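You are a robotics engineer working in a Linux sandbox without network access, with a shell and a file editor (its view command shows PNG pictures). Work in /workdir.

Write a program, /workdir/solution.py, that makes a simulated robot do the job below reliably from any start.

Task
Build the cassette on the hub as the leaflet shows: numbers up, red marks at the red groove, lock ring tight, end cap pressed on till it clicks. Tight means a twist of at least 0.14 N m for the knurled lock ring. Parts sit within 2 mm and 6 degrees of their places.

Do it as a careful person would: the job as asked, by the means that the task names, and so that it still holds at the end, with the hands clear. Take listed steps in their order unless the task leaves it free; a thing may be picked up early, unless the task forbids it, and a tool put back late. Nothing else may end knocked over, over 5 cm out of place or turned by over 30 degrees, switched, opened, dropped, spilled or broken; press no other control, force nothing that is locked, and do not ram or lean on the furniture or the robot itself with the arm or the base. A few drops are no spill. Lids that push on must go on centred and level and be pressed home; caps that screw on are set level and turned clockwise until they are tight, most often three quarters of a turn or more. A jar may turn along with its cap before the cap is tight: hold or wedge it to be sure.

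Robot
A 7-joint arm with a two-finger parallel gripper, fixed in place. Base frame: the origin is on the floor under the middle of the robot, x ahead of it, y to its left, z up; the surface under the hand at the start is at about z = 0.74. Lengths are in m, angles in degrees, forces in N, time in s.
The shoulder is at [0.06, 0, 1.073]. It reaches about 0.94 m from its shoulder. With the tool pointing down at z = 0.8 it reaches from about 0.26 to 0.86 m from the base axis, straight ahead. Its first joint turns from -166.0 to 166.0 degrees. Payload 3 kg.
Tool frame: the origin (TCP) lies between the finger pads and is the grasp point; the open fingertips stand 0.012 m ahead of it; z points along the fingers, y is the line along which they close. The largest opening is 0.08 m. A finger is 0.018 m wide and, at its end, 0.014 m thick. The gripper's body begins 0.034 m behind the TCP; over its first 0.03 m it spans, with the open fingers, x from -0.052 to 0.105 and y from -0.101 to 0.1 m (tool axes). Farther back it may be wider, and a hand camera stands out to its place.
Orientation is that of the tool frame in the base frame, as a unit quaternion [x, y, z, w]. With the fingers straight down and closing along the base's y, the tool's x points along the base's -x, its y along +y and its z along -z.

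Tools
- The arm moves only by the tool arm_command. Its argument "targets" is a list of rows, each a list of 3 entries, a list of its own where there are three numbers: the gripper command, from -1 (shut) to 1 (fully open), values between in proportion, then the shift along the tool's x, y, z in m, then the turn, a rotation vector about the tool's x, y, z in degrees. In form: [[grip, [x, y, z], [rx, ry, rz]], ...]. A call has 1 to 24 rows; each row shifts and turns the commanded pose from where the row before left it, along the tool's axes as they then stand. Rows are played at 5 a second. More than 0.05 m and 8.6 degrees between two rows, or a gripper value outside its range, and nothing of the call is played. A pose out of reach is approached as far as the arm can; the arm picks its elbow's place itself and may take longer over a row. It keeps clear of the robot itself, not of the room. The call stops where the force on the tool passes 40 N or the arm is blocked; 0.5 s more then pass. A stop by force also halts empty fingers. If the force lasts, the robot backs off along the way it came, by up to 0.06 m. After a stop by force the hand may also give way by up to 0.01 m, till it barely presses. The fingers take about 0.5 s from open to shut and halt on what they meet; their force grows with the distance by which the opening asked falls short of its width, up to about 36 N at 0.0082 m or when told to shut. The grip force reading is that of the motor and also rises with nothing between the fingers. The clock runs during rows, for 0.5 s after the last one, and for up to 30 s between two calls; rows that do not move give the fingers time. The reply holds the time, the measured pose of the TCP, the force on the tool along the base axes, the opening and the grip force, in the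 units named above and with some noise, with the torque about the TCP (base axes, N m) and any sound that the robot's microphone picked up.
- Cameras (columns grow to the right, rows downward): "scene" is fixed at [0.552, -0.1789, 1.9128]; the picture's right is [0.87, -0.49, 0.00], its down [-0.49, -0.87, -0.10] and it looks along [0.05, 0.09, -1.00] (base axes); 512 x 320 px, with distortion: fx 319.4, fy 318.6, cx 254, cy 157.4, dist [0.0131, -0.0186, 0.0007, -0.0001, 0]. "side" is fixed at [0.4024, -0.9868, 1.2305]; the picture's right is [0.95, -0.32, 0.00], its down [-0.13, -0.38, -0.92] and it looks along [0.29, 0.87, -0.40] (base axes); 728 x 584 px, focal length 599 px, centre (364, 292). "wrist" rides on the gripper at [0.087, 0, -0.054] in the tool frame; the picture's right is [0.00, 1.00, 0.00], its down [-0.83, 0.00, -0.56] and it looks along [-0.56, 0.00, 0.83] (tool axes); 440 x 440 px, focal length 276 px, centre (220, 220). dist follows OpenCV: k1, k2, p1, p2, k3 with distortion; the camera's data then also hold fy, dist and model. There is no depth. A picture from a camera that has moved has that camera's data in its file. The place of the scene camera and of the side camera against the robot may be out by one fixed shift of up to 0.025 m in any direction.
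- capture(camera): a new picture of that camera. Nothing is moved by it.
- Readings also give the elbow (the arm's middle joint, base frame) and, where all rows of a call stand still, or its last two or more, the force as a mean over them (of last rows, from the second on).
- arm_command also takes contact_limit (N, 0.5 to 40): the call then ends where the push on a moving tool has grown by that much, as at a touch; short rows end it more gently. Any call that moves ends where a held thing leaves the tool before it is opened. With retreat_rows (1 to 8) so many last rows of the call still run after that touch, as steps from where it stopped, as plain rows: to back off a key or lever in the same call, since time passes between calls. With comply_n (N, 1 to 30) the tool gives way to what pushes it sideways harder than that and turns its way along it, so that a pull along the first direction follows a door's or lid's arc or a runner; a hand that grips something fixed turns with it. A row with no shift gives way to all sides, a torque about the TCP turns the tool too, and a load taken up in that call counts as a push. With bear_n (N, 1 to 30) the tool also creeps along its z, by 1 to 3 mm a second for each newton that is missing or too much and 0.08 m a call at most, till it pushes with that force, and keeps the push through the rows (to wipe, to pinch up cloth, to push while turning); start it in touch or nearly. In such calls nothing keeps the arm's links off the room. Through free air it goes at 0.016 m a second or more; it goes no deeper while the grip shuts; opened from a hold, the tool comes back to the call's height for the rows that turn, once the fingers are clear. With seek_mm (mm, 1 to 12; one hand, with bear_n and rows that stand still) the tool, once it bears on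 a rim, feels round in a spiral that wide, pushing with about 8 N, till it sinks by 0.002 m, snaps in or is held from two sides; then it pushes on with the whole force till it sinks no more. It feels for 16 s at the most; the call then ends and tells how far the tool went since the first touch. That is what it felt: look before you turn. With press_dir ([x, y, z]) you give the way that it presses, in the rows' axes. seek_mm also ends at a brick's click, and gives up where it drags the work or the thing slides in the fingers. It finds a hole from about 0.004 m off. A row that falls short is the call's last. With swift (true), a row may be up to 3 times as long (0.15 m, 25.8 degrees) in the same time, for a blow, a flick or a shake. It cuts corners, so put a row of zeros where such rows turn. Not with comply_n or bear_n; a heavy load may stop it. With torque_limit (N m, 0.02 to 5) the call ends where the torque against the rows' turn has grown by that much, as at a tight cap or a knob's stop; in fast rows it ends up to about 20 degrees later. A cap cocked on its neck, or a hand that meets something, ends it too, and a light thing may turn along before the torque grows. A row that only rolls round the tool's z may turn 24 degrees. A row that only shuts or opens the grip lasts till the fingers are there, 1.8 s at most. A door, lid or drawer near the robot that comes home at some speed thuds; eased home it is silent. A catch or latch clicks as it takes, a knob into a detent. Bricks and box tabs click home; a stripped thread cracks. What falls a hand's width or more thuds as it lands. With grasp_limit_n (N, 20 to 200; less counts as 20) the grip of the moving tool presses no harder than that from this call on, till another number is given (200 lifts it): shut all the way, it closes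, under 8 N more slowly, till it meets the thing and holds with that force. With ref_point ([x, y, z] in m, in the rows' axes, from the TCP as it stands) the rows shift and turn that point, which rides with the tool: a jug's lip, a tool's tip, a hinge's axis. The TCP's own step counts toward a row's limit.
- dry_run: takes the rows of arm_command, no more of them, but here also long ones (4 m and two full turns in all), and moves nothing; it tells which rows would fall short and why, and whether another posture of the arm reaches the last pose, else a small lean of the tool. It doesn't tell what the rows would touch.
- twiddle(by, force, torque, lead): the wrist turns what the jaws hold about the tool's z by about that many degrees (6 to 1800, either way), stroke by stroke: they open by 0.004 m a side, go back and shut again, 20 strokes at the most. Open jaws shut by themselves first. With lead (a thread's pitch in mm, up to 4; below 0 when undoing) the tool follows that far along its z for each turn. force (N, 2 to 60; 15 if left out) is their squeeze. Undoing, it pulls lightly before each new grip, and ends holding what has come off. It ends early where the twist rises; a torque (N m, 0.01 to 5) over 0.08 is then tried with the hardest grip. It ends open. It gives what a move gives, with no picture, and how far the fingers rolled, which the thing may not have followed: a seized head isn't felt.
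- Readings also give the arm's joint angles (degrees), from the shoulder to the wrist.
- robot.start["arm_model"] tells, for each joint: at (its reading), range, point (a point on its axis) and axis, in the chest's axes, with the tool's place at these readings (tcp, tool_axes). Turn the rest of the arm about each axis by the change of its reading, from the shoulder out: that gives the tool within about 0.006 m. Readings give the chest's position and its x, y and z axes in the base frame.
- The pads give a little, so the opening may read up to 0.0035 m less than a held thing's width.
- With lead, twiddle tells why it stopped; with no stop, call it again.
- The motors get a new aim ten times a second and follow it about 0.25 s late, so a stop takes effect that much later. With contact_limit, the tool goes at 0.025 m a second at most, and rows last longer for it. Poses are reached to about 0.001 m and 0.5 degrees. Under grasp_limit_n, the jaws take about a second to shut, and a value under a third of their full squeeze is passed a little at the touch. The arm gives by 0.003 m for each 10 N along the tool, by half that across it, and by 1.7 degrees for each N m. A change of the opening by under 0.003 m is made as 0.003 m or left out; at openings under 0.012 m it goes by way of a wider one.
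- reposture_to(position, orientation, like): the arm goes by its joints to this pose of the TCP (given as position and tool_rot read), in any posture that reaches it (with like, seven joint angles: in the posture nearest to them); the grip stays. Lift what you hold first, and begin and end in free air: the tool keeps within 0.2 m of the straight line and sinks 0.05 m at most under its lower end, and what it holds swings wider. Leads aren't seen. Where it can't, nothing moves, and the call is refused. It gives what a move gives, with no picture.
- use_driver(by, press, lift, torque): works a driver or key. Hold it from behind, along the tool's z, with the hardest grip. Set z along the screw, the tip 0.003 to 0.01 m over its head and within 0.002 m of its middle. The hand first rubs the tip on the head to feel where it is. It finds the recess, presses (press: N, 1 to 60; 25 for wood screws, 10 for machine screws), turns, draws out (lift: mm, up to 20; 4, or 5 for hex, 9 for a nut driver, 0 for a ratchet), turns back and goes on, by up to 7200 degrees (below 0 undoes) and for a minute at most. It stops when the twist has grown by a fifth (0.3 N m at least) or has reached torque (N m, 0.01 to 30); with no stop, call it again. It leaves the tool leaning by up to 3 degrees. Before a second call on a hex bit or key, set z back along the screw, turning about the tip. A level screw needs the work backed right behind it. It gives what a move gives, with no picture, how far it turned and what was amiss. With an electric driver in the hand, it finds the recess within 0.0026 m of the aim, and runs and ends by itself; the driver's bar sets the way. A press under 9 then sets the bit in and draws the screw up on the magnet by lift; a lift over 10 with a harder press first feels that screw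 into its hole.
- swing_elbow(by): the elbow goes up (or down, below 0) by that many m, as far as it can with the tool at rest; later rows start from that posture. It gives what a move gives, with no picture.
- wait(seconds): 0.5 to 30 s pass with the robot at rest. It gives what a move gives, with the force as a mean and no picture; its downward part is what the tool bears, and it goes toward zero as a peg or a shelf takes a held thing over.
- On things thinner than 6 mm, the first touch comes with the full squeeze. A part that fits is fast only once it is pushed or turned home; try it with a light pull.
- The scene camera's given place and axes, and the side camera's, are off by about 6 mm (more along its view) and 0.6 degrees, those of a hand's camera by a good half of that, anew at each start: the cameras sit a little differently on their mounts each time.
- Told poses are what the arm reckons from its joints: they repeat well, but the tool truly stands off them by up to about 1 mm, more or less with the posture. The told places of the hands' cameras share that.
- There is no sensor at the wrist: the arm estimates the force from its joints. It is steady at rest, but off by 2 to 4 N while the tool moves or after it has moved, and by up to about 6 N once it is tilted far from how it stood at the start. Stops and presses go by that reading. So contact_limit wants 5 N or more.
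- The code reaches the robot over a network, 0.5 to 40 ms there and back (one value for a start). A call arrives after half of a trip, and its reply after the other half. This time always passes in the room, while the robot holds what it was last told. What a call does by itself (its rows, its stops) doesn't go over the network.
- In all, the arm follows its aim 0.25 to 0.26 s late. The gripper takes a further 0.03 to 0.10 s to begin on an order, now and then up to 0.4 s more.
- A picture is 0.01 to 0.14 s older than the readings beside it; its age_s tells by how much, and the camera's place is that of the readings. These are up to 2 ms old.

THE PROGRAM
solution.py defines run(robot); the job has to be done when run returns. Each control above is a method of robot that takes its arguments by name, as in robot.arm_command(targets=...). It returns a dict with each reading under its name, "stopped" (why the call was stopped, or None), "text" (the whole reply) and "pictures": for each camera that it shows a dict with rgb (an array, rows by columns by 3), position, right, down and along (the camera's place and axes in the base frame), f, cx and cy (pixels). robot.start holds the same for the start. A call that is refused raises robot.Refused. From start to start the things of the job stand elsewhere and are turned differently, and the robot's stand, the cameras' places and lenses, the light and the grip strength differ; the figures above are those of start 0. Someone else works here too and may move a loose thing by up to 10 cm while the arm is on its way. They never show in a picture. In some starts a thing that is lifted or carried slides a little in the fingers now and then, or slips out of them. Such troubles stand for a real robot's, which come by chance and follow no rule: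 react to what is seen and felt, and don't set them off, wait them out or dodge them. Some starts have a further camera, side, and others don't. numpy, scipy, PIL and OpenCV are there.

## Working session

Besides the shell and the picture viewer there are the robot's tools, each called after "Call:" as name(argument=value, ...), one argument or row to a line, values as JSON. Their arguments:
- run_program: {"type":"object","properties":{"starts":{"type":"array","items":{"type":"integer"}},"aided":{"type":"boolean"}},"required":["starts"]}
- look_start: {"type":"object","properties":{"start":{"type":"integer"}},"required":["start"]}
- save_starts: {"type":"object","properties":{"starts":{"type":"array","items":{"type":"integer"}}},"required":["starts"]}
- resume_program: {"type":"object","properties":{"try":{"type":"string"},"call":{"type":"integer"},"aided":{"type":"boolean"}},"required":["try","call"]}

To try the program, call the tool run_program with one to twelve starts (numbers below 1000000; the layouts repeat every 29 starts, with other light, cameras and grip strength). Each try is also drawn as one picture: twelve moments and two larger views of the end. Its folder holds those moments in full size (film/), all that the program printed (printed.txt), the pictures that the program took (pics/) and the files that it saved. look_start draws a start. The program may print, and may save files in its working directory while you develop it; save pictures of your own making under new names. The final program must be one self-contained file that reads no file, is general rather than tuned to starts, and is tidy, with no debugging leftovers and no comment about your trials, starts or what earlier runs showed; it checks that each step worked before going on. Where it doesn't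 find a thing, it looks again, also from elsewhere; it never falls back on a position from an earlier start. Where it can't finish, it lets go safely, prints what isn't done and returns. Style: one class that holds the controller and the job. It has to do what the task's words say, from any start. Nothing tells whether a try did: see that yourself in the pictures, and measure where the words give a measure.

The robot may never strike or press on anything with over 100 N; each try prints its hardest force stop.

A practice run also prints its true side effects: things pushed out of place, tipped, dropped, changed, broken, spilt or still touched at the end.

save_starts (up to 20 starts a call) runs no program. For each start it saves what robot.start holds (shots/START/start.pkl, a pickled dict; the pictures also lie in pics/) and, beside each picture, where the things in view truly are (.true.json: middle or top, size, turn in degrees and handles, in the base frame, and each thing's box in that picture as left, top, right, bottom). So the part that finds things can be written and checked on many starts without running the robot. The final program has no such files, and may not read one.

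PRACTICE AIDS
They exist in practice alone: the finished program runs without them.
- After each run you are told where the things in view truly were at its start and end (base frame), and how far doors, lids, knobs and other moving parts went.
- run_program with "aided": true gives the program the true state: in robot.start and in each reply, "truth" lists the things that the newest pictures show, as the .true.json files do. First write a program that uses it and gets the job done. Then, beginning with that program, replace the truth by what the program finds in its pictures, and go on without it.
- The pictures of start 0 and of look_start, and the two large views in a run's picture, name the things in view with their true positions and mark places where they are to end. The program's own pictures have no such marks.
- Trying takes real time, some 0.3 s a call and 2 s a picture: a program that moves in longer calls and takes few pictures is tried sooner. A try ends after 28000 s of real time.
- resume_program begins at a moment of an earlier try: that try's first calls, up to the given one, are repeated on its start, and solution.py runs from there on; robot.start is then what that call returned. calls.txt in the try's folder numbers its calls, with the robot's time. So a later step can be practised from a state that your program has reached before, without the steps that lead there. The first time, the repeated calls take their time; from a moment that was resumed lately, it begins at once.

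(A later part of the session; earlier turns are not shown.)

```bash
cd /workdir && wc -l src/*.py && cat src/g_job.py
```

```text
   85 src/a_geo.py
  143 src/b_pic.py
  103 src/c_out.py
  131 src/d_parts.py
  231 src/e_find.py
   73 src/f_arm.py
  866 src/g_job.py
   18 src/z_dbg.py
 1650 total


# ---------------------------------------------------------------- the controller and the job

TRAVEL = HUB_RIM + 90   # height of the empty fingers on the way between places
ATTEMPTS = 18           # for each part, counting those that only move it or turn it over

# Rounds of views over the table: azimuth, distance from the shoulder, the hand's yaw against the azimuth, its pitch.
SURVEYS = [[(azimuth, 570, 0, 18) for azimuth in (28, -8, -42)],
           [(azimuth, 640, 180, 30) for azimuth in (-40, -8, 24)],
           [(azimuth, 480, 0, 25) for azimuth in (50, 12, -26, -62)]]


def way_up(tool):
    """A tool pose, and the same half way and all the way up to the travelling height."""
    return [at_height(tool, z) for z in np.linspace(tool[2, 3], TRAVEL, 3)]


class CassetteBuilder:
    """Drives the arm through the leaflet's steps and checks each of them in the wrist camera."""

    def __init__(self, robot):
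        self.robot = robot
        start, model = robot.start, robot.start['arm_model']
        chest = pose_of(np.transpose(start['chest axes']), 1000 * np.array(start['chest position']))
        self.arm = Record(at=np.array(model['at']), range=np.array(model['range']),
                          axes=[chest[:3, :3] @ axis / norm(axis) for axis in model['axis']],
                          points=apply(chest, 1000 * np.array(model['point'])),
                          tool=chest @ pose_of(np.transpose(model['tool_axes']), 1000 * np.array(model['tcp'])))
        self.steps = leaflet()
        self.done = 0               # steps finished
        self.rounds = 0             # rounds of views taken
        self.mount = CAMERA_MOUNT
        self.hub = self.table_hue = None
        self.sightings, self.pegs = [], []
        self.load = None            # what is in the fingers: the part, its pose in the tool, where it was taken
        self.last_at = None         # where the part of this step was when the hand last had or missed it
        self.home = None            # where the hand first found it
        self.misses = []            # tool poses of the grips that failed in this step
        self.drags = []             # where the part lay, the way and the tool pose of each drag in this step
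        self.clicks = 0
        self.read(start)
        self.aim = self.tool        # the commanded pose, from which rows count
        self.asked = 80.0           # the commanded opening

    # ------------------------------------------------------------ controller

    def read(self, reply):
        self.reply = reply
        self.tool = pose_of(Rotation.from_quat(reply['tool_rot']).as_matrix(), 1000 * np.array(reply['position']))
        self.opening = 1000 * reply['opening']
        self.clicks += 'snap' in str(reply.get('heard'))
        if reply.get('stopped'): print('    STOP', reply['stopped'][:75], self.tool[:3, 3].round(1), reply['ft_force'])  #D
        if reply.get('heard'): print('    HEARD', reply['heard'])  #D
        if self.load:
            self.last_at = (self.tool @ self.load.pose)[:3, 3]
            if self.opening < self.load.part.squeeze + 2:
                print('    LOST', self.load.part.name, self.last_at.round())  #D
                self.load = None

    def play(self, rows, **limits):
        grip = float(np.clip(self.asked / 40 - 1, -1, 1))
        self.read(self.robot.arm_command(targets=[[grip, *row] for row in rows], **limits))
        if self.reply['stopped']:
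            self.aim = self.tool
        return not self.reply['stopped']

    def move(self, *goals, step=40.0, step_angle=8.0, **limits):
        """Goes straight from goal to goal; tells whether it got there, with what it held."""
        rows, aims, load = [], [self.aim], self.load
        for goal in goals:
            for pose in between(aims[-1], goal, step, step_angle):
                change = inv(aims[-1]) @ pose
                way, swing = change[:3, 3].round(1), turn_vector(change).round(1)
                rows.append([(way / 1000).tolist(), swing.tolist()])
                aims.append(aims[-1] @ shift(*way) @ turn(swing))
        self.aim = aims[-1]
        arrived = all(self.play(rows[i:i + 24], **limits) for i in range(0, len(rows), 24))
        if self.load is not load:
            return False
        if arrived and gap(self.aim, self.tool) > 18:  # a joint is at its limit
            print('    SHORT', np.round(self.reply['joint angles']), self.reply['text'][:300])  #D
            self.aim = self.tool
            return False
        if arrived or 'left the tool' not in self.reply['stopped']:
            return arrived
        # The part has only slid in the fingers.
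        passed = np.argmin([gap(aim, self.tool) for aim in aims])
        return self.move(*aims[passed + 1:] or aims[-1:], step=step, **limits)

    def rise(self, by, **how):
        return self.move(shift(z=by) @ self.aim, **how)

    def jaws(self, opening):
        self.load = None
        if opening != self.asked:
            self.asked = opening
            self.play([[[0, 0, 0], [0, 0, 0]]] * 3)

    def hop(self, goal, joints):
        try:
            self.read(self.robot.reposture_to(position=(goal[:3, 3] / 1000).tolist(), like=joints.tolist(),
                                              orientation=Rotation.from_matrix(goal[:3, :3]).as_quat().tolist()))
        except self.robot.Refused as e:
            print('    REFUSED', e, np.round(self.reply['joint angles']), joints.round())  #D
            return False
        self.aim = self.tool if self.reply['stopped'] else goal
        return not self.reply['stopped']

    def travel(self, goal):
        """Goes up to the travelling height and over to the goal, or to above it; tells whether it got there."""
        load, goal = self.load, at_height(goal, max(goal[2, 3], TRAVEL))
        joints = posture(self.arm, goal)[1]
        if joints is None: print('    no posture')  #D
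        if joints is None or self.aim[2, 3] < TRAVEL - 5 and not self.move(at_height(self.aim, TRAVEL), step=25):
            return False
        for most in (60, 30, 20):
            start = np.array(self.reply['joint angles'])
            hops = 1 + int(abs(joints - start)[1:6].max() / most)
            for between_joints in np.linspace(start, joints, hops + 1)[1:-1]:
                via = forward(self.arm, between_joints)[0]
                if self.load is load:
                    self.hop(at_height(via, max(via[2, 3], TRAVEL + 50)), between_joints)
            if self.load is load and self.hop(goal, joints):
                return self.load is load
        return False

    def feel_way(self, goal):
        """Goes down to the goal; slowly, and no farther than a touch, where that is low over the table."""
        if goal[2, 3] > HUB_RIM:
            return self.move(goal)
        return self.move(at_height(goal, HUB_RIM + 40)) and self.move(goal, step=25, contact_limit=14)

    def held_points(self, sag=0.0):
        """Points on both faces of the held part, in the tool's axes; sag allows for its turning in the fingers."""
        part = self.load.part
        faces = [circle(radius, z, 24)[:, :3] for radius in np.linspace(0, part.radius, 5)
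                 for z in (sag * part.radius, -part.thickness - sag * part.radius)]
        return apply(self.load.pose, np.vstack(faces))

    def clear_over(self, tool, *more):
        """The tool pose at the least height at which the hand, its load and more points pass well over everything."""
        points = np.vstack([apply(tool, np.vstack([HAND_BODY, fingers(self.opening), self.held_points(0.15)])), *more])
        obstacles = np.vstack([self.obstacles([]), (0, 0, np.inf, ON_PEG + 2)])
        over = norm(points[:, None, :2] - obstacles[:, :2], axis=2) < obstacles[:, 2] + 15
        return shift(z=(obstacles[:, 3] + 12 - points[:, 2:])[over].max()) @ tool

    def carry(self, goal):
        """Takes the held part to the goal, no higher than it has to go, so that it cannot fall far."""
        start, end = np.array(self.reply['joint angles']), posture(self.arm, goal)[1]
        if end is None:
            return False
        postures = np.linspace(start, end, 1 + int(max(len(between(self.aim, goal, 9, 2)), *abs(end - start) / 2)))
        way = [self.aim, *(forward(self.arm, joints)[0] for joints in postures[1:-1]), goal]
        heights = maximum_filter1d([self.clear_over(tool, forearm(self.arm, joints))[2, 3]
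                                    for tool, joints in zip(way, postures)], 9)
        path = [at_height(way[i], heights[i]) for i in (*range(0, len(way) - 1, 4), -1)]
        if self.move(*path, goal, step=48, step_angle=8.4):
            return True
        if self.load: print('    CARRY stopped', np.round(self.reply['joint angles']))  #D
        return bool(self.load) and self.travel(goal) and self.move(goal, step=20)

    def strain(self, tool, roll=0.0):
        """How near a tool pose brings the joints to their limits and the forearm to the hub.

        roll is the weight of each degree that the last joint has to turn to get there.
        """
        strain, joints = posture(self.arm, tool)
        if joints is None or self.hub is None:
            return strain
        room = clearance(forearm(self.arm, joints), self.obstacles([]))
        strain += 6 * max(0, 1 - room / 40) ** 2 if room > 12 else np.inf
        return strain + roll * abs(joints[6] - self.reply['joint angles'][6])

    def azimuth(self, place):
        return heading(place - self.arm.points[0])

    def from_hub(self, place):
        return norm(place[:2] - self.hub[:2, 3])

    def in_work_area(self, place):
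        """Farther back stands the leaflet, with its drawings of the parts."""
        return place[0] < self.hub[0, 3] + 230

    def obstacles(self, pegs):
        """The hub with what is on it, the loose parts and these pegs, as upright cylinders."""
        on_hub = HUB_BULK + [(part.radius, top) for part, top in self.steps[:self.done]]
        return np.array([(*self.hub[:2, 3], radius, self.hub[2, 3] + top) for radius, top in on_hub]
                        + [(*seen.pose[:2, 3], seen.part.radius, seen.pose[2, 3]) for seen in self.sightings]
                        + [(*peg, radius, top) for peg in pegs for radius, top in ((21, ON_PEG - 2), (16, ON_PEG))])

    # ------------------------------------------------------------ looking

    def shoot(self):
        return self.robot.capture(camera='wrist')['pictures']['wrist'], self.tool, self.opening

    def look(self):
        return make_picture(*self.shoot(), self.mount)

    def view_of(self, place, distance, yaw, pitch):
        """The tool pose that has the place in the middle of the picture."""
        return shift(*place) @ pose_of((hand(yaw, pitch) @ self.mount)[:3, :3]) @ shift(z=-distance) @ inv(self.mount)

    def look_at(self, place, distance, side=None):
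        """A picture of a place from above it, or from a little to one side; as near as the arm can get."""
        self.jaws(80)
        aside = np.eye(4) if side is None else shift(*apply(turn(Z, side), (0.32 * distance, 0, 0)))
        outward = self.azimuth(place)
        for farther in (1, 1.4, 2):
            for yaw, pitch in ((outward, 25), (outward, 10), (outward + 180, 30), (outward, -15)):
                tool = aside @ self.view_of(place, distance * farther, yaw, pitch)
                bulk = apply(tool, np.vstack([HAND_BODY, fingers(80)]))
                if ((self.hub is None or clearance(bulk, self.obstacles(self.pegs)) > 8)
                        and self.strain(tool) < 3 and self.travel(tool) and self.feel_way(tool)):
                    return self.look()
        return self.look()

    def tour(self):
        """Shots of the table from the next round of viewpoints."""
        self.jaws(80)
        shots = []
        for azimuth, out, yaw, pitch in SURVEYS[self.rounds % len(SURVEYS)]:
            place = self.arm.points[0] * [1, 1, 0] + apply(turn(Z, azimuth), (out, 0, ON_PEG))
            if self.travel(self.view_of(place, 420, azimuth + yaw, pitch)):
                shots.append(self.shoot())
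        self.rounds += 1
        return shots

    def take_stock(self, pictures):
        """Notes where the parts that are still wanted lie as they were laid out."""
        wanted = {part.name: part for part, _ in self.steps[self.done:]}.values()
        found = [seen for picture in pictures for part in wanted
                 for seen in find(picture, part, middle_of(picture, part.lies_at), 360)]
        self.sightings = sort_out([seen for seen in found
                                   if self.from_hub(seen.pose[:3, 3]) > 40 and self.in_work_area(seen.pose[:3, 3])])
        self.pegs += [seen.pose[:2, 3] for seen in self.sightings if seen.part.lies_at >= ON_PEG
                      and all(norm(seen.pose[:2, 3] - peg) > 40 for peg in self.pegs)]
        print('  stock', [(s.part.name[:3], *s.pose[:2, 3].round().astype(int).tolist(), round(float(s.score), 2)) for s in self.sightings])  #D

    def get_bearings(self):
        """Calibrates the camera on the fingers, then finds the hub and the parts."""
        shots = []
        for _ in SURVEYS:
            shots += self.tour()
            narrow = []
            for opening in (45, 12):
                self.jaws(opening)
                narrow.append(self.shoot())
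            self.mount, score = calibrate([make_picture(*shot) for shot in shots[-3:] + narrow])
            print('cal', (inv(CAMERA_MOUNT) @ self.mount)[:3, 3].round(2), turn_vector(inv(CAMERA_MOUNT) @ self.mount).round(2), round(score, 2))  #D
            pictures = [make_picture(*shot, self.mount) for shot in shots]
            hubs = sort_out([seen for each in pictures for seen in find(each, HUB, middle_of(each, HUB_RIM), 240)])
            if score > 0.6 and any(self.measure_hub(seen.pose) for seen in hubs[:2]):
                self.table_hue = np.median([hue_of(picture.tones[:300]) for picture in pictures], (0, 1, 2))
                return self.take_stock(pictures)
        raise RuntimeError('the hub was not found')

    def measure_hub(self, hub):
        """Sets the hub's pose from views all round it and one that faces its groove; tells whether it is the hub."""
        def view(side):
            picture = self.look_at(hub[:3, 3], 140, side)
            return picture, hub_in(picture, hub, reach=6)

        views = [view(side) for side in (70, 180, 290)]
        groove, _ = max((groove_angle(*each) for each in views), key=lambda found: found[1])
        views.append(view(groove))
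        hub = level(np.mean([pose[:3, 3] for _, pose in views], 0))
        outlines = [(picture, hub_outline(picture, hub)) for picture, _ in views]
        hub = fit(outlines, hub, (3, 3, 3, 0.01, 0.01, 0.01), (2, 1.5, 1))
        print('raw z', hub[2, 3].round(2))  #D
        hub = at_height(hub, 0.3 * hub[2, 3] + 0.7 * HUB_RIM)  # the arm's own errors blur the height that views give
< truncated lines 281-606 >
...oints * [1, 1, 0] + Z * TABLE, self.table_hue)
            reach = norm((middle + way - self.arm.points[0])[:2])
            return (3 * hits.mean() + steps.mean() * (1.5 if on_table else 0.2)
                    - min(self.from_hub(middle + way), 170) / 70 + max(0, abs(reach - 530) - 170) / 100
                    + sum(0.5 * (norm(way - drag.way) < 30) for drag in failed))

        return min((apply(turn(Z, angle), (45, 0, 0)) for angle in range(0, 360, 10)), key=crowding)

    def choose_hold(self, seen, way, failed):
        """(opening, tool pose, push) with a fingertip over the part's bore or else on its rim, or None."""
        part, pose = seen.part, seen.pose
        obstacles = self.obstacles([peg for peg in self.pegs if norm(peg - pose[:2, 3]) > 25])
        ground = np.vstack([obstacles, [(*peg, 50, BOARD) for peg in self.pegs] + [(0, 0, np.inf, TABLE)]])
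        outward = (pose - self.hub)[:3, 3] * [1, 1, 0] / self.from_hub(pose[:3, 3])
        rim = max(apply(pose, circle(part.radius - (8 if part.teeth else 2))[:, :3]), key=self.from_hub)
        holds = [(1.5, rim, side, 2.5) for side in (0, 1, -1)]
        if part is not END_CAP:
            holds += [(0, pose[:3, 3] + outward * (0 if part.tall else 7), side, -0.7) for side in (1, -1)]
        options = []
        for (drawback, point, side, push), yaw, pitch in product(holds, range(0, 360, 15), (-15, 15, 30, 43, 50)):
            opening = 60 * abs(side)
            tip = LOW_CORNER * [np.sign(pitch), 1, 1] + Y * side * (opening / 2 + 8)
            tool = shift(*point) @ hand(yaw, pitch) @ turn(X, 8 * side) @ shift(*-tip)
            room = min(clearance(apply(each @ tool, HAND_BODY), ground) for each in (shift(z=-4), shift(*way - 4 * Z)))
            tips = [apply(shift(*way * share) @ tool, fingers(opening)) for share in (0, 0.3, 0.6)]
            if room > 2 and clearance(np.vstack(tips), obstacles) > -1:
                again = sum(drag.push == push and norm(turn_vector(inv(tool) @ drag.tool)) < 70 for drag in failed)
                options.append((drawback + again + max(0, 1 - room / 20) ** 2, opening, tool, push))
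        options = sorted(options, key=lambda option: option[0])[:40]
        costs = [cost + 0.7 * sum(map(self.strain, way_up(tool))) for cost, _, tool, _ in options]
        print('    DRAG', pose[:3, 3].round(), way.round(), len(options), 'cost %.1f' % min(costs, default=np.inf))  #D
        return options[np.argmin(costs)][1:] if min(costs, default=np.inf) < np.inf else None

    def drag(self, seen):
        """Draws a part that cannot be gripped a little way out; not as before if that left it where it was."""
        failed = [drag for drag in self.drags if norm(drag.start - seen.pose[:3, 3]) < 12]
        way = self.way_out(seen, failed)
        hold = self.choose_hold(seen, way, failed)
        if hold is None:
            return
        opening, tool, push = hold
        self.drags.append(Record(start=seen.pose[:3, 3], way=way, tool=tool, push=push))
        print('      tool', tool[:3, 3].round(), 'yaw %.0f pitch %.0f' % (heading(-tool[:3, 0]), pitch_for(tool[2, :3])), opening, push)  #D
        self.jaws(opening)
        if self.travel(tool) and self.move(shift(z=12) @ tool, step=20, contact_limit=15):
            self.move(shift(z=-12) @ tool, step=1.5, contact_limit=8)
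            self.look()  #D
            start = shift(z=-push) @ self.aim
            self.move(start, step=1)
            self.move(shift(*way) @ start, step=4, contact_limit=13)
            print('      dragged', (self.tool - start)[:3, 3].round(1), (start - tool)[2, 3].round(1), self.reply['ft_force'])  #D
            self.look()  #D
        self.rise(20, step=10)

    def begin(self, part):
        """Starts on a part. The lock ring and end cap are looked for afresh, as they stand loose on the table."""
        seen = part.tall and self.noted(part)
        self.last_at, self.home, self.misses, self.drags = seen.pose[:3, 3] if seen else None, None, [], []

    def make_room(self, part):
        """Moves the lock ring or end cap away from the hub, where the stack would keep the hand from it."""
        for _ in range(ATTEMPTS):
            seen = self.locate(part)
            if self.from_hub(seen.pose[:3, 3]) > 140 and not is_toppled(seen):
                break
            self.fetch(seen, in_the_way=True)
        self.sightings.insert(0, seen)

    # ------------------------------------------------------------ the stack

    def best_turn(self):
        """How to turn the held part on the hub: its mark to the groove, or else as suits the arm."""
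        part = self.load.part
        turns = [turn(Z, angle) for angle in range(0, 360, 360 if part.teeth else 60 if part is GUARD else 30)]
        return min(turns, key=lambda each: self.strain(self.hub @ each @ inv(self.load.pose), 0.003))

    def thread_on(self):
        """Brings the held part down over the splines until they guide it; tells whether it is on them."""
        load, hub, twist, bias = self.load, self.hub, self.best_turn(), np.zeros(2)
        part = load.part
        side = heading(-(twist @ inv(load.pose))[:3, 0] if part.pinched else (twist @ inv(load.pose))[:3, 1])
        extra = max(part.thickness - 1.8, 0) if part.teeth else 0

        def tool(height, off=0.0, tilt=0.0):
            entry = turn(Z, side) @ shift(off, 0, height) @ turn(Y, tilt) @ turn(Z, -side)
            return shift(*bias) @ hub @ entry @ twist @ inv(load.pose)

        def sight():
            nonlocal hub
            picture = self.look()
            if not self.in_hand(picture):
                return False
            hub = hub_in(picture, hub, picture.tool @ load.pose)
            r = inv(hub) @ picture.tool @ load.pose @ inv(twist)  #D
            print('    sight', r[:3, 3].round(1), turn_vector(r).round(1), 'hub', (hub - self.hub)[:2, 3].round(1), 'q %.2f' % agreement(picture, hub_outline(picture, hub, picture.tool @ load.pose), hub), 'e', (self.tool - self.aim)[:3, 3].round(1), 'F', self.reply['ft_force'])  #D
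            return True

        if not (self.carry(tool(part.thickness + 24)) and sight()):
            return False
        for attempt in range(4):
            self.move(tool(extra + 6), step=5, contact_limit=12)
            if not sight():
                return False
            if part is GUARD:
                return self.move(tool(-33), step=5) and sight() and self.move(tool(-39), step=1)
            # The low side of the tilted bore dips outside the rim and is drawn against it; then the part is levelled.
            dip = extra - 0.4 - 0.3 * min(attempt, 2)
            self.move(tool(extra + 5, 1.2, 5.5), tool(dip + 2.2, 1.2, 5.5), tool(dip + 2, -0.9, 5.5),
                      tool(dip - 0.5, -0.7), tool(release_height(part), -0.2), step=1, step_angle=1.5)
            if not sight():
                return False
            off = (self.tool @ load.pose - hub)[:3, 3]
            if off[2] + 0.29 * lean(self.tool @ load.pose) < release_height(part) + 1.7:
                return True
            print('    BLOCKED', apply(turn(Z, -side) @ inv(level((0, 0, 0), heading(hub[:3, 0]))), off).round(1))  #D
            bias = np.clip(bias - 0.6 * off[:2], -1, 1)
        self.jaws(part.opening)  # it stays on the rim, round the axle, to be gripped anew
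        return False

    def is_seated(self, part, top, guided=True):
        """Whether the part shows on its seat; one that was not guided there has to show so from two sides."""
        if self.from_hub(self.last_at) > 45:
            return False
        if guided and shows_seated(self.look(), part, self.hub, top):
            return True
        middle = self.hub[:3, 3]
        pictures = [self.look_at(middle, 140, self.azimuth(middle) + side) for side in (110, 180, 250)]
        return sum(shows_seated(picture, part, self.hub, top) for picture in pictures) >= (1 if guided else 2)

    def is_jammed(self, seen):
        """Whether a sprocket has gone on the splines askew."""
        off = inv(self.hub) @ seen.pose
        on_splines = norm(off[:2, 3]) < 2 and off[2, 3] < -0.5 and abs(heading(off[:3, 0])) < 4
        return seen.part.teeth and not seen.upturned and on_splines

    def push_level(self, seen):
        """Presses lightly on the high side of a sprocket on the splines, so that it slides down."""
        high = heading(-seen.pose[:3, 2])
        point = apply(seen.pose @ turn(Z, high - heading(seen.pose[:3, 0])), (seen.part.radius - 8, 0, 0))
        tool = min((shift(*point) @ hand(high + yaw, 20) @ shift(*-LOW_CORNER) for yaw in range(-90, 91, 30)),
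                   key=self.strain)
        self.jaws(0)
        print('    PUSH', seen.pose[:3, 3].round(1), lean(seen.pose))  #D
        if self.travel(tool) and self.move(shift(z=8) @ tool, step=20):
            self.move(at_height(tool, tool[2, 3] - point[2] + seen.pose[2, 3] - 1), step=1.5, contact_limit=10)
        self.move(at_height(self.aim, self.hub[2, 3] + 30), step=10)

    def stack(self, part, top):
        """Puts the guard, the shim, a spacer or a sprocket on the hub."""
        for attempt in range(ATTEMPTS):
            seen, guided = self.locate(part), False
            if self.is_jammed(seen) and attempt % 3:
                self.push_level(seen)
            elif not self.fetch(seen):
                continue
            elif guided := self.thread_on():
                self.jaws(part.opening)
                self.move(at_height(self.aim, self.hub[2, 3] + 30), step=10)
            else:
                print('    NOTON op %.1f' % self.opening)  #D
                self.put_back(part)
            if self.is_seated(part, top, guided):
                return
        raise RuntimeError(f'the {part.name} did not go on')

    # ------------------------------------------------------------ lock ring and end cap

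    def over_axle(self):
        """Holds the lock ring or end cap upright over the axle; gives the axle's pose at the height of the rim."""
        load, axis = self.load, level(self.hub[:3, 3], self.azimuth(self.hub[:3, 3]) + 45)
        hover = shift(z=load.part.thickness + 30)
        picture = self.carry(hover @ axis @ inv(load.pose)) and self.look()
        if not (picture and self.in_hand(picture)):
            return None
        if load.part is LOCK_RING:
            axis = hub_in(picture, axis)
        else:
            top = shift(z=self.steps[self.done - 1][1])
            ring = best_pose(picture, LOCK_RING.outline, around(axis @ top, 1.8, 0.3))
            axis = fit([(picture, LOCK_RING.outline)], ring, (2, 2, 0.05, 0.01, 0.01, 0.01), (1.5, 1)) @ inv(top)
        print('    axis', (axis - self.hub)[:2, 3].round(1))  #D
        return axis if self.move(hover @ axis @ inv(load.pose), step=3, step_angle=3) else None

    def tighten(self, axis, top):
        """Turns the lock ring clockwise until the twist has twice risen to well over what is asked."""
        tight, roll = 0, self.reply['joint angles'][6]
        for turns in range(14):
            half_way_back = self.aim @ turn(Z, (roll - self.reply['joint angles'][6]) / 2)
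            height = max(top + 0.5, LOCK_RING.thickness - 1 - turns)
            self.move(half_way_back, shift(z=height) @ axis @ LOCK_RING.grips[0][1], step=2)
            self.read(self.robot.twiddle(by=360, lead=1.0, torque=0.25, force=20))
            self.aim, self.asked = self.tool, self.opening
            print('    tw', (self.tool - axis @ LOCK_RING.grips[0][1])[:3, 3].round(1), self.reply.get('fingers rolled'))  #D
            tight = tight + 1 if 'torque asked' in (self.reply['stopped'] or '') else 0
            if tight == 2:
                break
        self.jaws(60)
        self.rise(35, step=15)
        return tight == 2

    def screw_on(self, part, top):
        """Sets the lock ring level on its thread and turns it until it is tight."""
        for _ in range(ATTEMPTS):
            if not self.fetch(self.locate(part)):
                continue
            axis = self.over_axle()
            if axis is None or not self.move(shift(z=part.thickness + 4) @ axis @ inv(self.load.pose), step=5):
                self.put_back(part)
                continue
            self.move(shift(z=part.thickness) @ axis @ inv(self.load.pose), step=1)
            print('    ring at', (self.last_at - axis[:3, 3]).round(1), self.reply['ft_force'])  #D
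            self.jaws(part.opening)
            if self.tighten(axis, top) and self.is_seated(part, top):
                return
        raise RuntimeError('the lock ring is not tight')

    def push_home(self, axis, top):
        """Presses the held end cap down the axle; tells whether it clicked."""
        load, clicks = self.load, self.clicks
        self.move(shift(z=top + 15) @ axis @ inv(load.pose), step=5)
        for height in np.arange(top + 13, top - 15, -1.5):
            clicked = self.clicks > clicks
            if not (self.load and self.move(shift(z=height) @ axis @ inv(load.pose), step=1)):
                break
            if clicked or self.reply['ft_force'][2] > 32:
                break
        print('    cap', (self.tool @ load.pose - axis)[:3, 3].round(1), round(height, 1), self.reply['ft_force'], self.clicks > clicks)  #D
        self.move(self.tool)
        return self.clicks > clicks

    def press_on(self, part, top):
        """Presses the end cap on the axle until it clicks."""
        for _ in range(ATTEMPTS):
            if not (self.load or self.fetch(self.locate(part))):
                continue
            axis = self.over_axle()
            if axis is None:
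                self.put_back(part)
            elif self.push_home(axis, top):
                self.jaws(part.opening + 10)
                self.rise(30, step=15)
                if self.is_seated(part, top):
                    return
        raise RuntimeError('the end cap did not click on')

    # ------------------------------------------------------------ the whole job

    def build(self):
        try:
            self.get_bearings()
            for part in (LOCK_RING, END_CAP):
                self.begin(part)
                self.make_room(part)
            for part, top in self.steps:
                print('*', part.name, self.reply['clock'])  #D
                action = self.screw_on if part is LOCK_RING else self.press_on if part is END_CAP else self.stack
                self.begin(part)
                action(part, top)
                self.done += 1
        except Exception as trouble:
            print(f'Stopped: {trouble}. Not done:', ', '.join(part.name for part, _ in self.steps[self.done:]))
            if self.load:
                self.put_back(self.load.part)
        else:
            print('The cassette is built: lock ring tight, end cap clicked on.')
        self.move(at_height(self.aim, max(self.aim[2, 3], TRAVEL + 40)))


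def run(robot):
    CassetteBuilder(robot).build()
```

```bash
cd /workdir && sed -n 278,610p src/g_job.py
```

```text
    def inspect(self, part, place, spread=0):
        """A close look from two sides: the part as it lies near a place, or up to spread over or under it, or None."""
        sides = self.azimuth(place) + np.array([115, -115])
        if 20 < self.from_hub(place) < 150:
            sides = heading(place - self.hub[:3, 3]) + np.array([50, -50])
        pictures = [self.look_at(place, 160, side) for side in sides]
        pose = settle(pictures, part, place, spread)
        score, coloured = match(pictures, part, pose), any(has_colour(each, part, pose) for each in pictures)
        print('    INSPECT', place.round(), '->', pose[:3, 3].round(1), 'lean %.0f sc %.2f' % (lean(pose), score), coloured)  #D
        if not (is_match(score, part, pose) and coloured) or self.is_noted(pictures[0], pose):
            return None
        if part is END_CAP and (lean(pose) > 110 or lean(pose) > 70 and pose[:2, 2] @ (pose - self.hub)[:2, 3] < 0):
            pose = pose @ shift(z=-part.thickness) @ turn(X, 180)  # its ends are alike
        if lean(pose) < 2:
            pose = level(pose[:3, 3], heading(pose[:3, 0]))
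        elif part.round:
            pose = pose @ turn(Z, heading(pose[2, :2]))  # x up the slope, so that some grips have the jaws level
        upturned = bool(part.teeth) and not any(shows_mark(picture, part, pose) for picture in pictures)
        if part.teeth: print('    mark', [round(float(max(mark_redness(p, pose @ turn(Z, 360 * t / part.teeth)) for t in range(part.teeth))), 2) for p in pictures], 'UPTURNED' * upturned)  #D
        return Record(part=part, pose=pose, score=score, picture=pictures[0], upturned=upturned)

    def is_noted(self, picture, pose):
        """Whether what shows at this pose is one of the parts that still wait for their turn."""
        return any(norm(in_line(picture, pose, seen.pose[2, 3]) - seen.pose[:3, 3]) < 4 for seen in self.sightings)

    def pick_out(self, part, picture, place):
        """Follows up the likeliest signs of a fallen part in a picture from above a place."""
        lying = [level((*place[:2], z + part.thickness)) for z in (TABLE, BOARD, ON_PEG - 2)]
        rough = hunches(picture, part, lying, 340, 30)
        rough += hunches(picture, part, tilted(part, (*place[:2], BOARD + 10), 60 if part.round else 41), 90, 4)
        if self.done and self.from_hub(place) < 200:
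            rough = [pose for pose in rough if self.from_hub(in_line(picture, pose, self.hub[2, 3] - 38)) > 58]
            on_stack = self.hub @ shift(z=self.steps[self.done - 1][1] + part.thickness + 2)
            rough += hunches(picture, part, [on_stack], 80, 4)
        rough = [Record(part=part, pose=pose, score=match([picture], part, pose)) for pose in rough
                 if has_colour(picture, part, pose) and not self.is_noted(picture, pose)]
        rough += [Record(part=part, pose=level(on_plane(picture, pixel, BOARD + 4)), score=part.least)
                  for pixel in (patches(picture, part, BOARD)[:2] if part.tall else [])]
        rough = sort_out([hunch for hunch in rough if self.in_work_area(hunch.pose[:3, 3])], 8)
        print('    hunches', [(*s.pose[:3, 3].round().astype(int).tolist(), round(float(s.score), 2)) for s in rough[:5]])  #D
        for hunch in rough[:2]:
            seen = hunch.score > part.least - 0.17 and self.inspect(part, hunch.pose[:3, 3])
            if seen:
                return Record(**{**vars(seen), 'picture': picture})
        return None

    def search(self, part, place):
        """Looks for a part that fell or was moved: on the hub if it was near there, and round the place."""
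        if self.from_hub(place) < 45 and place[2] > HUB_RIM - 50:
            high, low = max(part.thickness, 3), min(self.steps[self.done][1] + 6, 3)
            seen = self.inspect(part, self.hub[:3, 3] + Z * (high + low) / 2, (high - low) / 2 + 2)
            if seen:
                return seen
        for side in (None, 100, 260, 180, 0):
            seen = self.pick_out(part, self.look_at(np.r_[place[:2], BOARD], 350, side), place)
            if seen:
                return seen
        return None

    def noted(self, part):
        """Takes the best sighting of the part off the list."""
        index = next((index for index, seen in enumerate(self.sightings) if seen.part is part), None)
        return None if index is None else self.sightings.pop(index)

    def locate(self, part):
        """The part: where it was last, or where it was noted, or wherever more rounds over the table show it."""
        seen = self.last_at is not None and self.search(part, self.last_at) or self.noted(part)
        for _ in SURVEYS:
            if not seen:
                pictures = [make_picture(*shot, self.mount) for shot in self.tour()]
                self.take_stock(pictures)
                seen = self.noted(part)
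                for picture in pictures:
                    seen = seen or self.pick_out(part, picture, middle_of(picture, BOARD)[:3, 3])
        if not seen:
            raise RuntimeError(f'the {part.name} was not found')
        self.last_at = seen.pose[:3, 3]
        return seen

    # ------------------------------------------------------------ taking things

    def headroom(self, part):
        """How far under the part's top face the fingers may reach, so as to stay over the stack when they let go."""
        if part.tall:
            return np.inf
        tops = [top for each, top in self.steps[:self.done] if each.teeth]
        return release_height(part) - max(tops, default=-np.inf)

    def is_loose(self, seen):
        """Whether a part lies neither on a peg nor on the hub."""
        height = seen.pose[2, 3]
        return height < HUB_RIM - 60 and (seen.part.tall or lean(seen.pose) > 8 or abs(height - seen.part.lies_at) > 4)

    def needs_peg(self, seen):
        """A small sprocket is turned over from a peg, as only there can the hand take it from far enough aside."""
        return seen.upturned and not seen.part.pinched and self.is_loose(seen)

    def choose_grip(self, seen):
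        """The firmest grip that leaves the hand room and the arm at ease, and is least like those that missed."""
        part, pose = seen.part, seen.pose
        others = [peg for peg in self.pegs if norm(peg - pose[:2, 3]) > 6 or self.is_loose(seen)]
        on_peg = len(others) < len(self.pegs)
        underside = min(apply(pose, circle(part.radius - 2, z)[:, :3])[:, 2].min() for z in (0, -part.thickness))
        obstacles = self.obstacles(others)
        ground = np.vstack([obstacles, [(*peg, 60, BOARD) for peg in self.pegs] + [(0, 0, np.inf, TABLE)]])
        options = []
        for drawback, grip in part.grips:
            if not (5 if on_peg and not part.pinched else 0) < depth_of(grip) < self.headroom(part):
                continue
            tool = pose @ grip
            tips = apply(tool, fingers(part.opening, part.width)) + Z * 1.5
            room, finger_room = clearance(apply(tool, HAND_BODY), ground), clearance(tips, obstacles)
            cost = drawback + 2 * max(0, 1 - room / 25) ** 2 + 2 * max(0, 1 - finger_room / 3)
            if is_toppled(seen) and not self.needs_peg(seen):
                cost += abs(pitch_to_right(seen, inv(grip)) - 15) / (15 if part.tall else 3)
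            else:
                cost += lean(tool @ turn(X, 180)) / 100
            for miss in self.misses:
                cost += 2 * (norm(turn_vector(inv(tool) @ miss)) < 25) + 0.4 * (lean(inv(tool) @ miss) < 10)
            if underside < TABLE + 4:
                prints = box((-12, 12), (part.width / 2 + 9, part.opening / 2 + 20), (12, 12))
                prints = apply(tool, np.vstack([prints, prints * [1, -1, 1]])) * [1, 1, 0] + Z * (TABLE + 5)
                cost += (2 if part.pinched else 8) * (1 - bare(seen.picture, prints, self.table_hue).mean())
            if room > 3 and finger_room > 0 and tips[:, 2].min() > (BOARD if on_peg else underside):
                options.append((cost, grip))
        best, least = None, np.inf
        for cost, grip in sorted(options, key=lambda option: option[0]):
            on_hub = [self.hub @ grip] * (3 if part.teeth and not seen.upturned else 0)
            for each in way_up(pose @ grip) + on_hub:
                cost += 0.35 * self.strain(each) if cost < least - 0.01 else np.inf
            if cost < least:
                best, least = grip, cost
        if best is None: print('  NOGRIP', part.name, len(options))  #D
        if best is not None: print('  grip %s cost %.2f depth %.1f room %.0f %.1f yaw %.0f pitch %.0f' % (part.name, least, depth_of(best), clearance(apply(pose @ best, HAND_BODY), ground), clearance(apply(pose @ best, fingers(part.opening, part.width)) + Z * 1.5, obstacles), heading(-(seen.pose @ best)[:3, 0]), pitch_for(inv(best)[:3, 2])))  #D
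        return best

    def home_in(self, seen, grip):
        """Brings the open fingers down to just over the part; gives its exact pose, or None if it is not there."""
        part, pose = seen.part, seen.pose
        if not (self.travel(pose @ grip) and self.move(shift(z=30) @ pose @ grip, step=30)):
            return None
        picture = self.look()
        found = find(picture, part, pose, 15) if lean(pose) < 30 else [seen]
        if not found:
            print('    not at hover')  #D
            return None
        off = heading((inv(pose) @ found[0].pose)[:3, 0])
        if part.teeth and not seen.upturned and abs(off) > 12:
            print('    mark differs')  #D
            return None
        tilt = 2 if lean(pose) > 1 else 0.01
        pose = found[0].pose @ turn(Z, -off if part.round or seen.upturned else -60 * round(off / 60))
        pose = refine([picture], part, pose, (2, 2, 2, tilt, tilt, 2))
        if part.teeth and not seen.upturned and not shows_mark(picture, part, pose):
            print('    mark does not show')  #D
            return None
        self.move(shift(z=min(depth_of(grip), 13) + 5) @ pose @ grip, step=15)
        picture = self.look()
        first = pose  #D
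        pose = refine([picture], part, pose, (2, 2, 1, tilt, tilt, 2))
        print('    hover', pose[:3, 3].round(1), 'd', (pose - seen.pose)[:3, 3].round(1), (pose - first)[:3, 3].round(1), 'lean %.1f sc %.2f %.2f' % (lean(pose), found[0].score, match([picture], part, pose)))  #D
        return pose if is_match(match([picture], part, pose), part, pose) else None

    def land(self, goal, slack):
        """Lowers the open fingers to the goal, again and with a corrected aim until they stand within the slack."""
        aim, over = goal, self.aim[2, 3] - goal[2, 3]
        for attempt in range(7):
            self.move(aim, step=2 if apply(goal, LOW_CORNER)[2] > BOARD else 1, contact_limit=9)
            off = apply(self.tool, LOW_CORNER) - apply(goal, LOW_CORNER)
            print('    down', apply(turn(Z, -heading(-goal[:3, 0])), off).round(1), 'F', self.reply['ft_force'])  #D
            if norm(off[:2]) < slack * (1 + attempt / 8) and (off[2] < 1.8 or attempt) or attempt == 6:
                return
            aim = shift(*-0.6 * off[:2]) @ aim
            self.move(shift(z=over - 2) @ aim, step=4)

    def take(self, seen, grip):
        """Grips the part and lifts it; tells whether it is in the fingers."""
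        part = seen.part
        self.misses.append(seen.pose @ grip)
        self.jaws(part.opening)
        pose = self.home_in(seen, grip)
        if pose is None:
            return False
        self.home = pose[:3, 3] if self.home is None else self.home
        self.land(pose @ grip, part.slack)
        if part.slide:
            self.move(shift(*apply(turn(Z, heading(-self.aim[:3, 0])), part.slide)) @ self.aim, step=0.5)
        if lean(grip @ turn(X, 180)) < 5 and not part.tall:
            self.move(shift(z=0.2) @ self.tool)  # or the fingertips scrape as they close
        if part.round:
            pose = pose @ turn(Z, heading(grip[:3, 1]) - 90)
        expected = inv(self.tool) @ pose
        self.jaws(part.squeeze)
        print('    op %.1f' % self.opening, self.reply['finger_force'])  #D
        if part.squeeze + 3 < self.opening < part.width + 3:
            self.load = Record(part=part, pose=expected, origin=pose)
            if (self.rise(8, step=2) and self.rise(25, step=15) and self.in_hand(self.look())
                    and (is_toppled(seen) and part.tall or lean(inv(expected) @ self.load.pose) < 18)):
                self.misses.pop()
                return True
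        print('    take failed op %.1f' % self.opening)  #D
        self.put_back(part)
        return False

    def fetch(self, seen, in_the_way=False):
        """Takes the part, or else brings it nearer to how it can be taken; tells whether it is held, fit to go on."""
        part, grip = seen.part, self.choose_grip(seen)
        if self.is_loose(seen) and (grip is None or len(self.misses) > 2):
            self.drag(seen)
            self.misses = []
        elif grip is None:
            self.misses = []
        elif self.needs_peg(seen):
            if self.take(seen, grip):
                self.set_aside(self.home - Z * part.thickness)
        elif is_toppled(seen):
            spot = self.free_spot(seen)
            if self.take(seen, grip):
                self.turn_over(spot, pitch_to_right(seen, self.load.pose))
        elif in_the_way or part.tall and lean(grip @ turn(X, 180)) > 5:
            spot = self.free_spot(seen)
            if self.take(seen, grip):
                self.set_aside(spot)
        else:
            return self.take(seen, grip)
        return False

    def set_down(self, goal):
        """Lowers what is held to the goal, or until it touches, and lets go."""
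        part, over = self.load.part, shift(z=12) @ goal
        if self.move(over, step=25) if norm((goal - self.aim)[:2, 3]) < 5 else self.carry(over):
            self.move(goal, step=2, contact_limit=6)
        self.jaws(part.opening)

    def put_back(self, part):
        """Returns a part that is still in the fingers to where it was taken from."""
        if self.load:
            print('    PUTBACK')  #D
            self.set_down(shift(z=0.5) @ self.load.origin @ inv(self.load.pose))
        self.jaws(part.opening)
        self.rise(25, step=10)

    def in_hand(self, picture):
        """Finds the held part in a picture, wherever it has slid; tells whether it shows."""
        if not self.load:
            return False
        part, pose, pivot = self.load.part, picture.tool @ self.load.pose, picture.tool @ shift(*LOW_CORNER)
        play, most = ((3, 1, 3, 0.5, 4, 1), 24) if part.round else ((3, 3, 3, 4, 4, 3), 36)
        slides = [pivot @ shift(x, 0, z) @ turn(Y, swing) @ inv(pivot) @ pose
                  for x in range(-9, 10) for z in range(-6, 9, 2) for swing in range(-most, most + 1, 2)]
        poses = [refine([picture], part, pose, play, (5, 4, 3, 2, 1.5)),
                 refine([picture], part, best_pose(picture, edges_of(part, pose, picture), slides), play)]
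        scores = [match([picture], part, each) for each in poses]
        p = poses[int(scores[1] > scores[0] + 0.04)]  #D
        print('    held', (inv(pose) @ p)[:3, 3].round(1), turn_vector(inv(pose) @ p).round(1), 'sc', np.round(scores, 2), 'op %.1f' % self.opening)  #D
        self.load.pose = inv(picture.tool) @ poses[int(scores[1] > scores[0] + 0.04)]
        return max(scores) > 0.3

    # ------------------------------------------------------------ making room

    def free_spot(self, seen):
        """A place on bare table with room all round it, where the hand can work past the finished stack."""
        front = self.arm.points[0] * [1, 1, 0] + apply(turn(Z, self.azimuth(self.hub[:3, 3])), (400, 0, TABLE))
        spots = around(level(front), 300, 10)[:, :3, 3]
        away = norm((spots - seen.pose[:3, 3])[:, :2], axis=1)
        free = bare(self.look_at(front, 450), spots, self.table_hue) | (away < seen.part.radius + 5)
        room = 10 * cv2.distanceTransform(np.pad(free.reshape(61, 61), 1).astype(np.uint8), cv2.DIST_L2, 5)[1:-1, 1:-1]
        margin, nearest = (90, 190) if is_toppled(seen) else (50, 160)
        merit = np.minimum(room.ravel(), seen.part.radius + margin) - away / 30
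        usable = [self.from_hub(spot) > nearest and 350 < norm((spot - self.arm.points[0])[:2]) < 700 for spot in spots]
        best = np.argmax(np.where(usable, merit, -np.inf))
        print('    spot', spots[best].round(), 'room', room.ravel()[best].round())  #D
        return spots[best]

    def lowest(self, tool, rest=TABLE):
        """The tool pose at the least height at which the hand clears the table and its load rests at that height."""
        floors = (HAND_BODY, TABLE + 5), (fingers(self.opening), TABLE), (self.held_points(), rest)
        return shift(z=max(floor - apply(tool, points)[:, 2].min() for points, floor in floors)) @ tool

    def awkwardness(self, *tools):
        rooms = [clearance(apply(tool, HAND_BODY), self.obstacles(self.pegs)) for tool in tools]
        return sum(self.strain(tool, 0.003) + max(0, 20 - room) / 5 for tool, room in zip(tools, rooms))

    def set_aside(self, spot):
        """Stands what is held level on a spot, turned as suits the hand and the arm."""
        goals = [self.lowest(level(spot, yaw) @ inv(self.load.pose), spot[2]) for yaw in range(0, 360, 20)]
        self.set_down(min(goals, key=lambda goal: self.awkwardness(*way_up(goal))))

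    def turn_over(self, spot, upright):
        """Swings the held part towards the pitch that rights it, and lets it go low over the spot."""
        part, first = self.load.part, pitch_for(self.tool[2, :3])
        last = upright + np.clip(np.clip(upright, -20, 48) - upright, -part.rights_from, part.rights_from)
        ways = []
        for yaw in range(0, 360, 15):
            start, middle, end = (shift(*spot) @ hand(yaw, pitch) for pitch in (first, (first + last) / 2, last))
            away = self.lowest(end) @ shift(z=-25 - part.radius)
            ways.append([self.clear_over(start), self.clear_over(middle), self.lowest(end), away,
                         at_height(away @ turn(Y, max(0, -last)), TRAVEL)])
        start, _, end, away, above = min(ways, key=lambda way: self.awkwardness(*way))
        print('    FLIP', end[:3, 3].round(), 'yaw %.0f pitch %.0f %.0f %.0f cost %.1f' % (heading(end[:3, 1]) - 90, first, last, upright, self.awkwardness(start, end, away, above)))  #D
        if self.carry(start) and self.carry(shift(z=10) @ end):
            self.move(end, step=2, contact_limit=7)
            self.look()  #D
            self.jaws(min(part.opening + 6, 80))
            self.look()  #D
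            self.move(away, shift(z=50) @ away, above, step=20)
        elif self.load:
            self.set_down(self.lowest(self.aim))

    def way_out(self, seen, failed):
        """A short level shift that takes a part away from the hub and past other things, into the open."""
        middle, disc = seen.pose[:3, 3], circle(seen.part.radius + 4, 0, 24)[:, :3]
        obstacles, on_table = self.obstacles(self.pegs), middle[2] - seen.part.thickness < TABLE + 6
        obstacles = obstacles[(obstacles[:, 3] > middle[2] - 8) & (obstacles[:, 3] < HUB_RIM - 60)]

        def crowding(way):
            points = np.vstack([middle + way * share + disc for share in (0.3, 0.6, 1)])
            hits = (norm(points[:, None, :2] - obstacles[:, :2], axis=2) < obstacles[:, 2]).any(1)
            steps = ~bare(seen.picture, points * [1, 1, 0] + Z * TABLE, self.table_hue)
            reach = norm((middle + way - self.arm.points[0])[:2])
            return (3 * hits.mean() + steps.mean() * (1.5 if on_table else 0.2)
                    - min(self.from_hub(middle + way), 170) / 70 + max(0, abs(reach - 530) - 170) / 100
                    + sum(0.5 * (norm(way - drag.way) < 30) for drag in failed))

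        return min((apply(turn(Z, angle), (45, 0, 0)) for angle in range(0, 360, 10)), key=crowding)

    def choose_hold(self, seen, way, failed):
        """(opening, tool pose, push) with a fingertip over the part's bore or else on its rim, or None."""
        part, pose = seen.part, seen.pose
        obstacles = self.obstacles([peg for peg in self.pegs if norm(peg - pose[:2, 3]) > 25])
        ground = np.vstack([obstacles, [(*peg, 50, BOARD) for peg in self.pegs] + [(0, 0, np.inf, TABLE)]])
        outward = (pose - self.hub)[:3, 3] * [1, 1, 0] / self.from_hub(pose[:3, 3])
```

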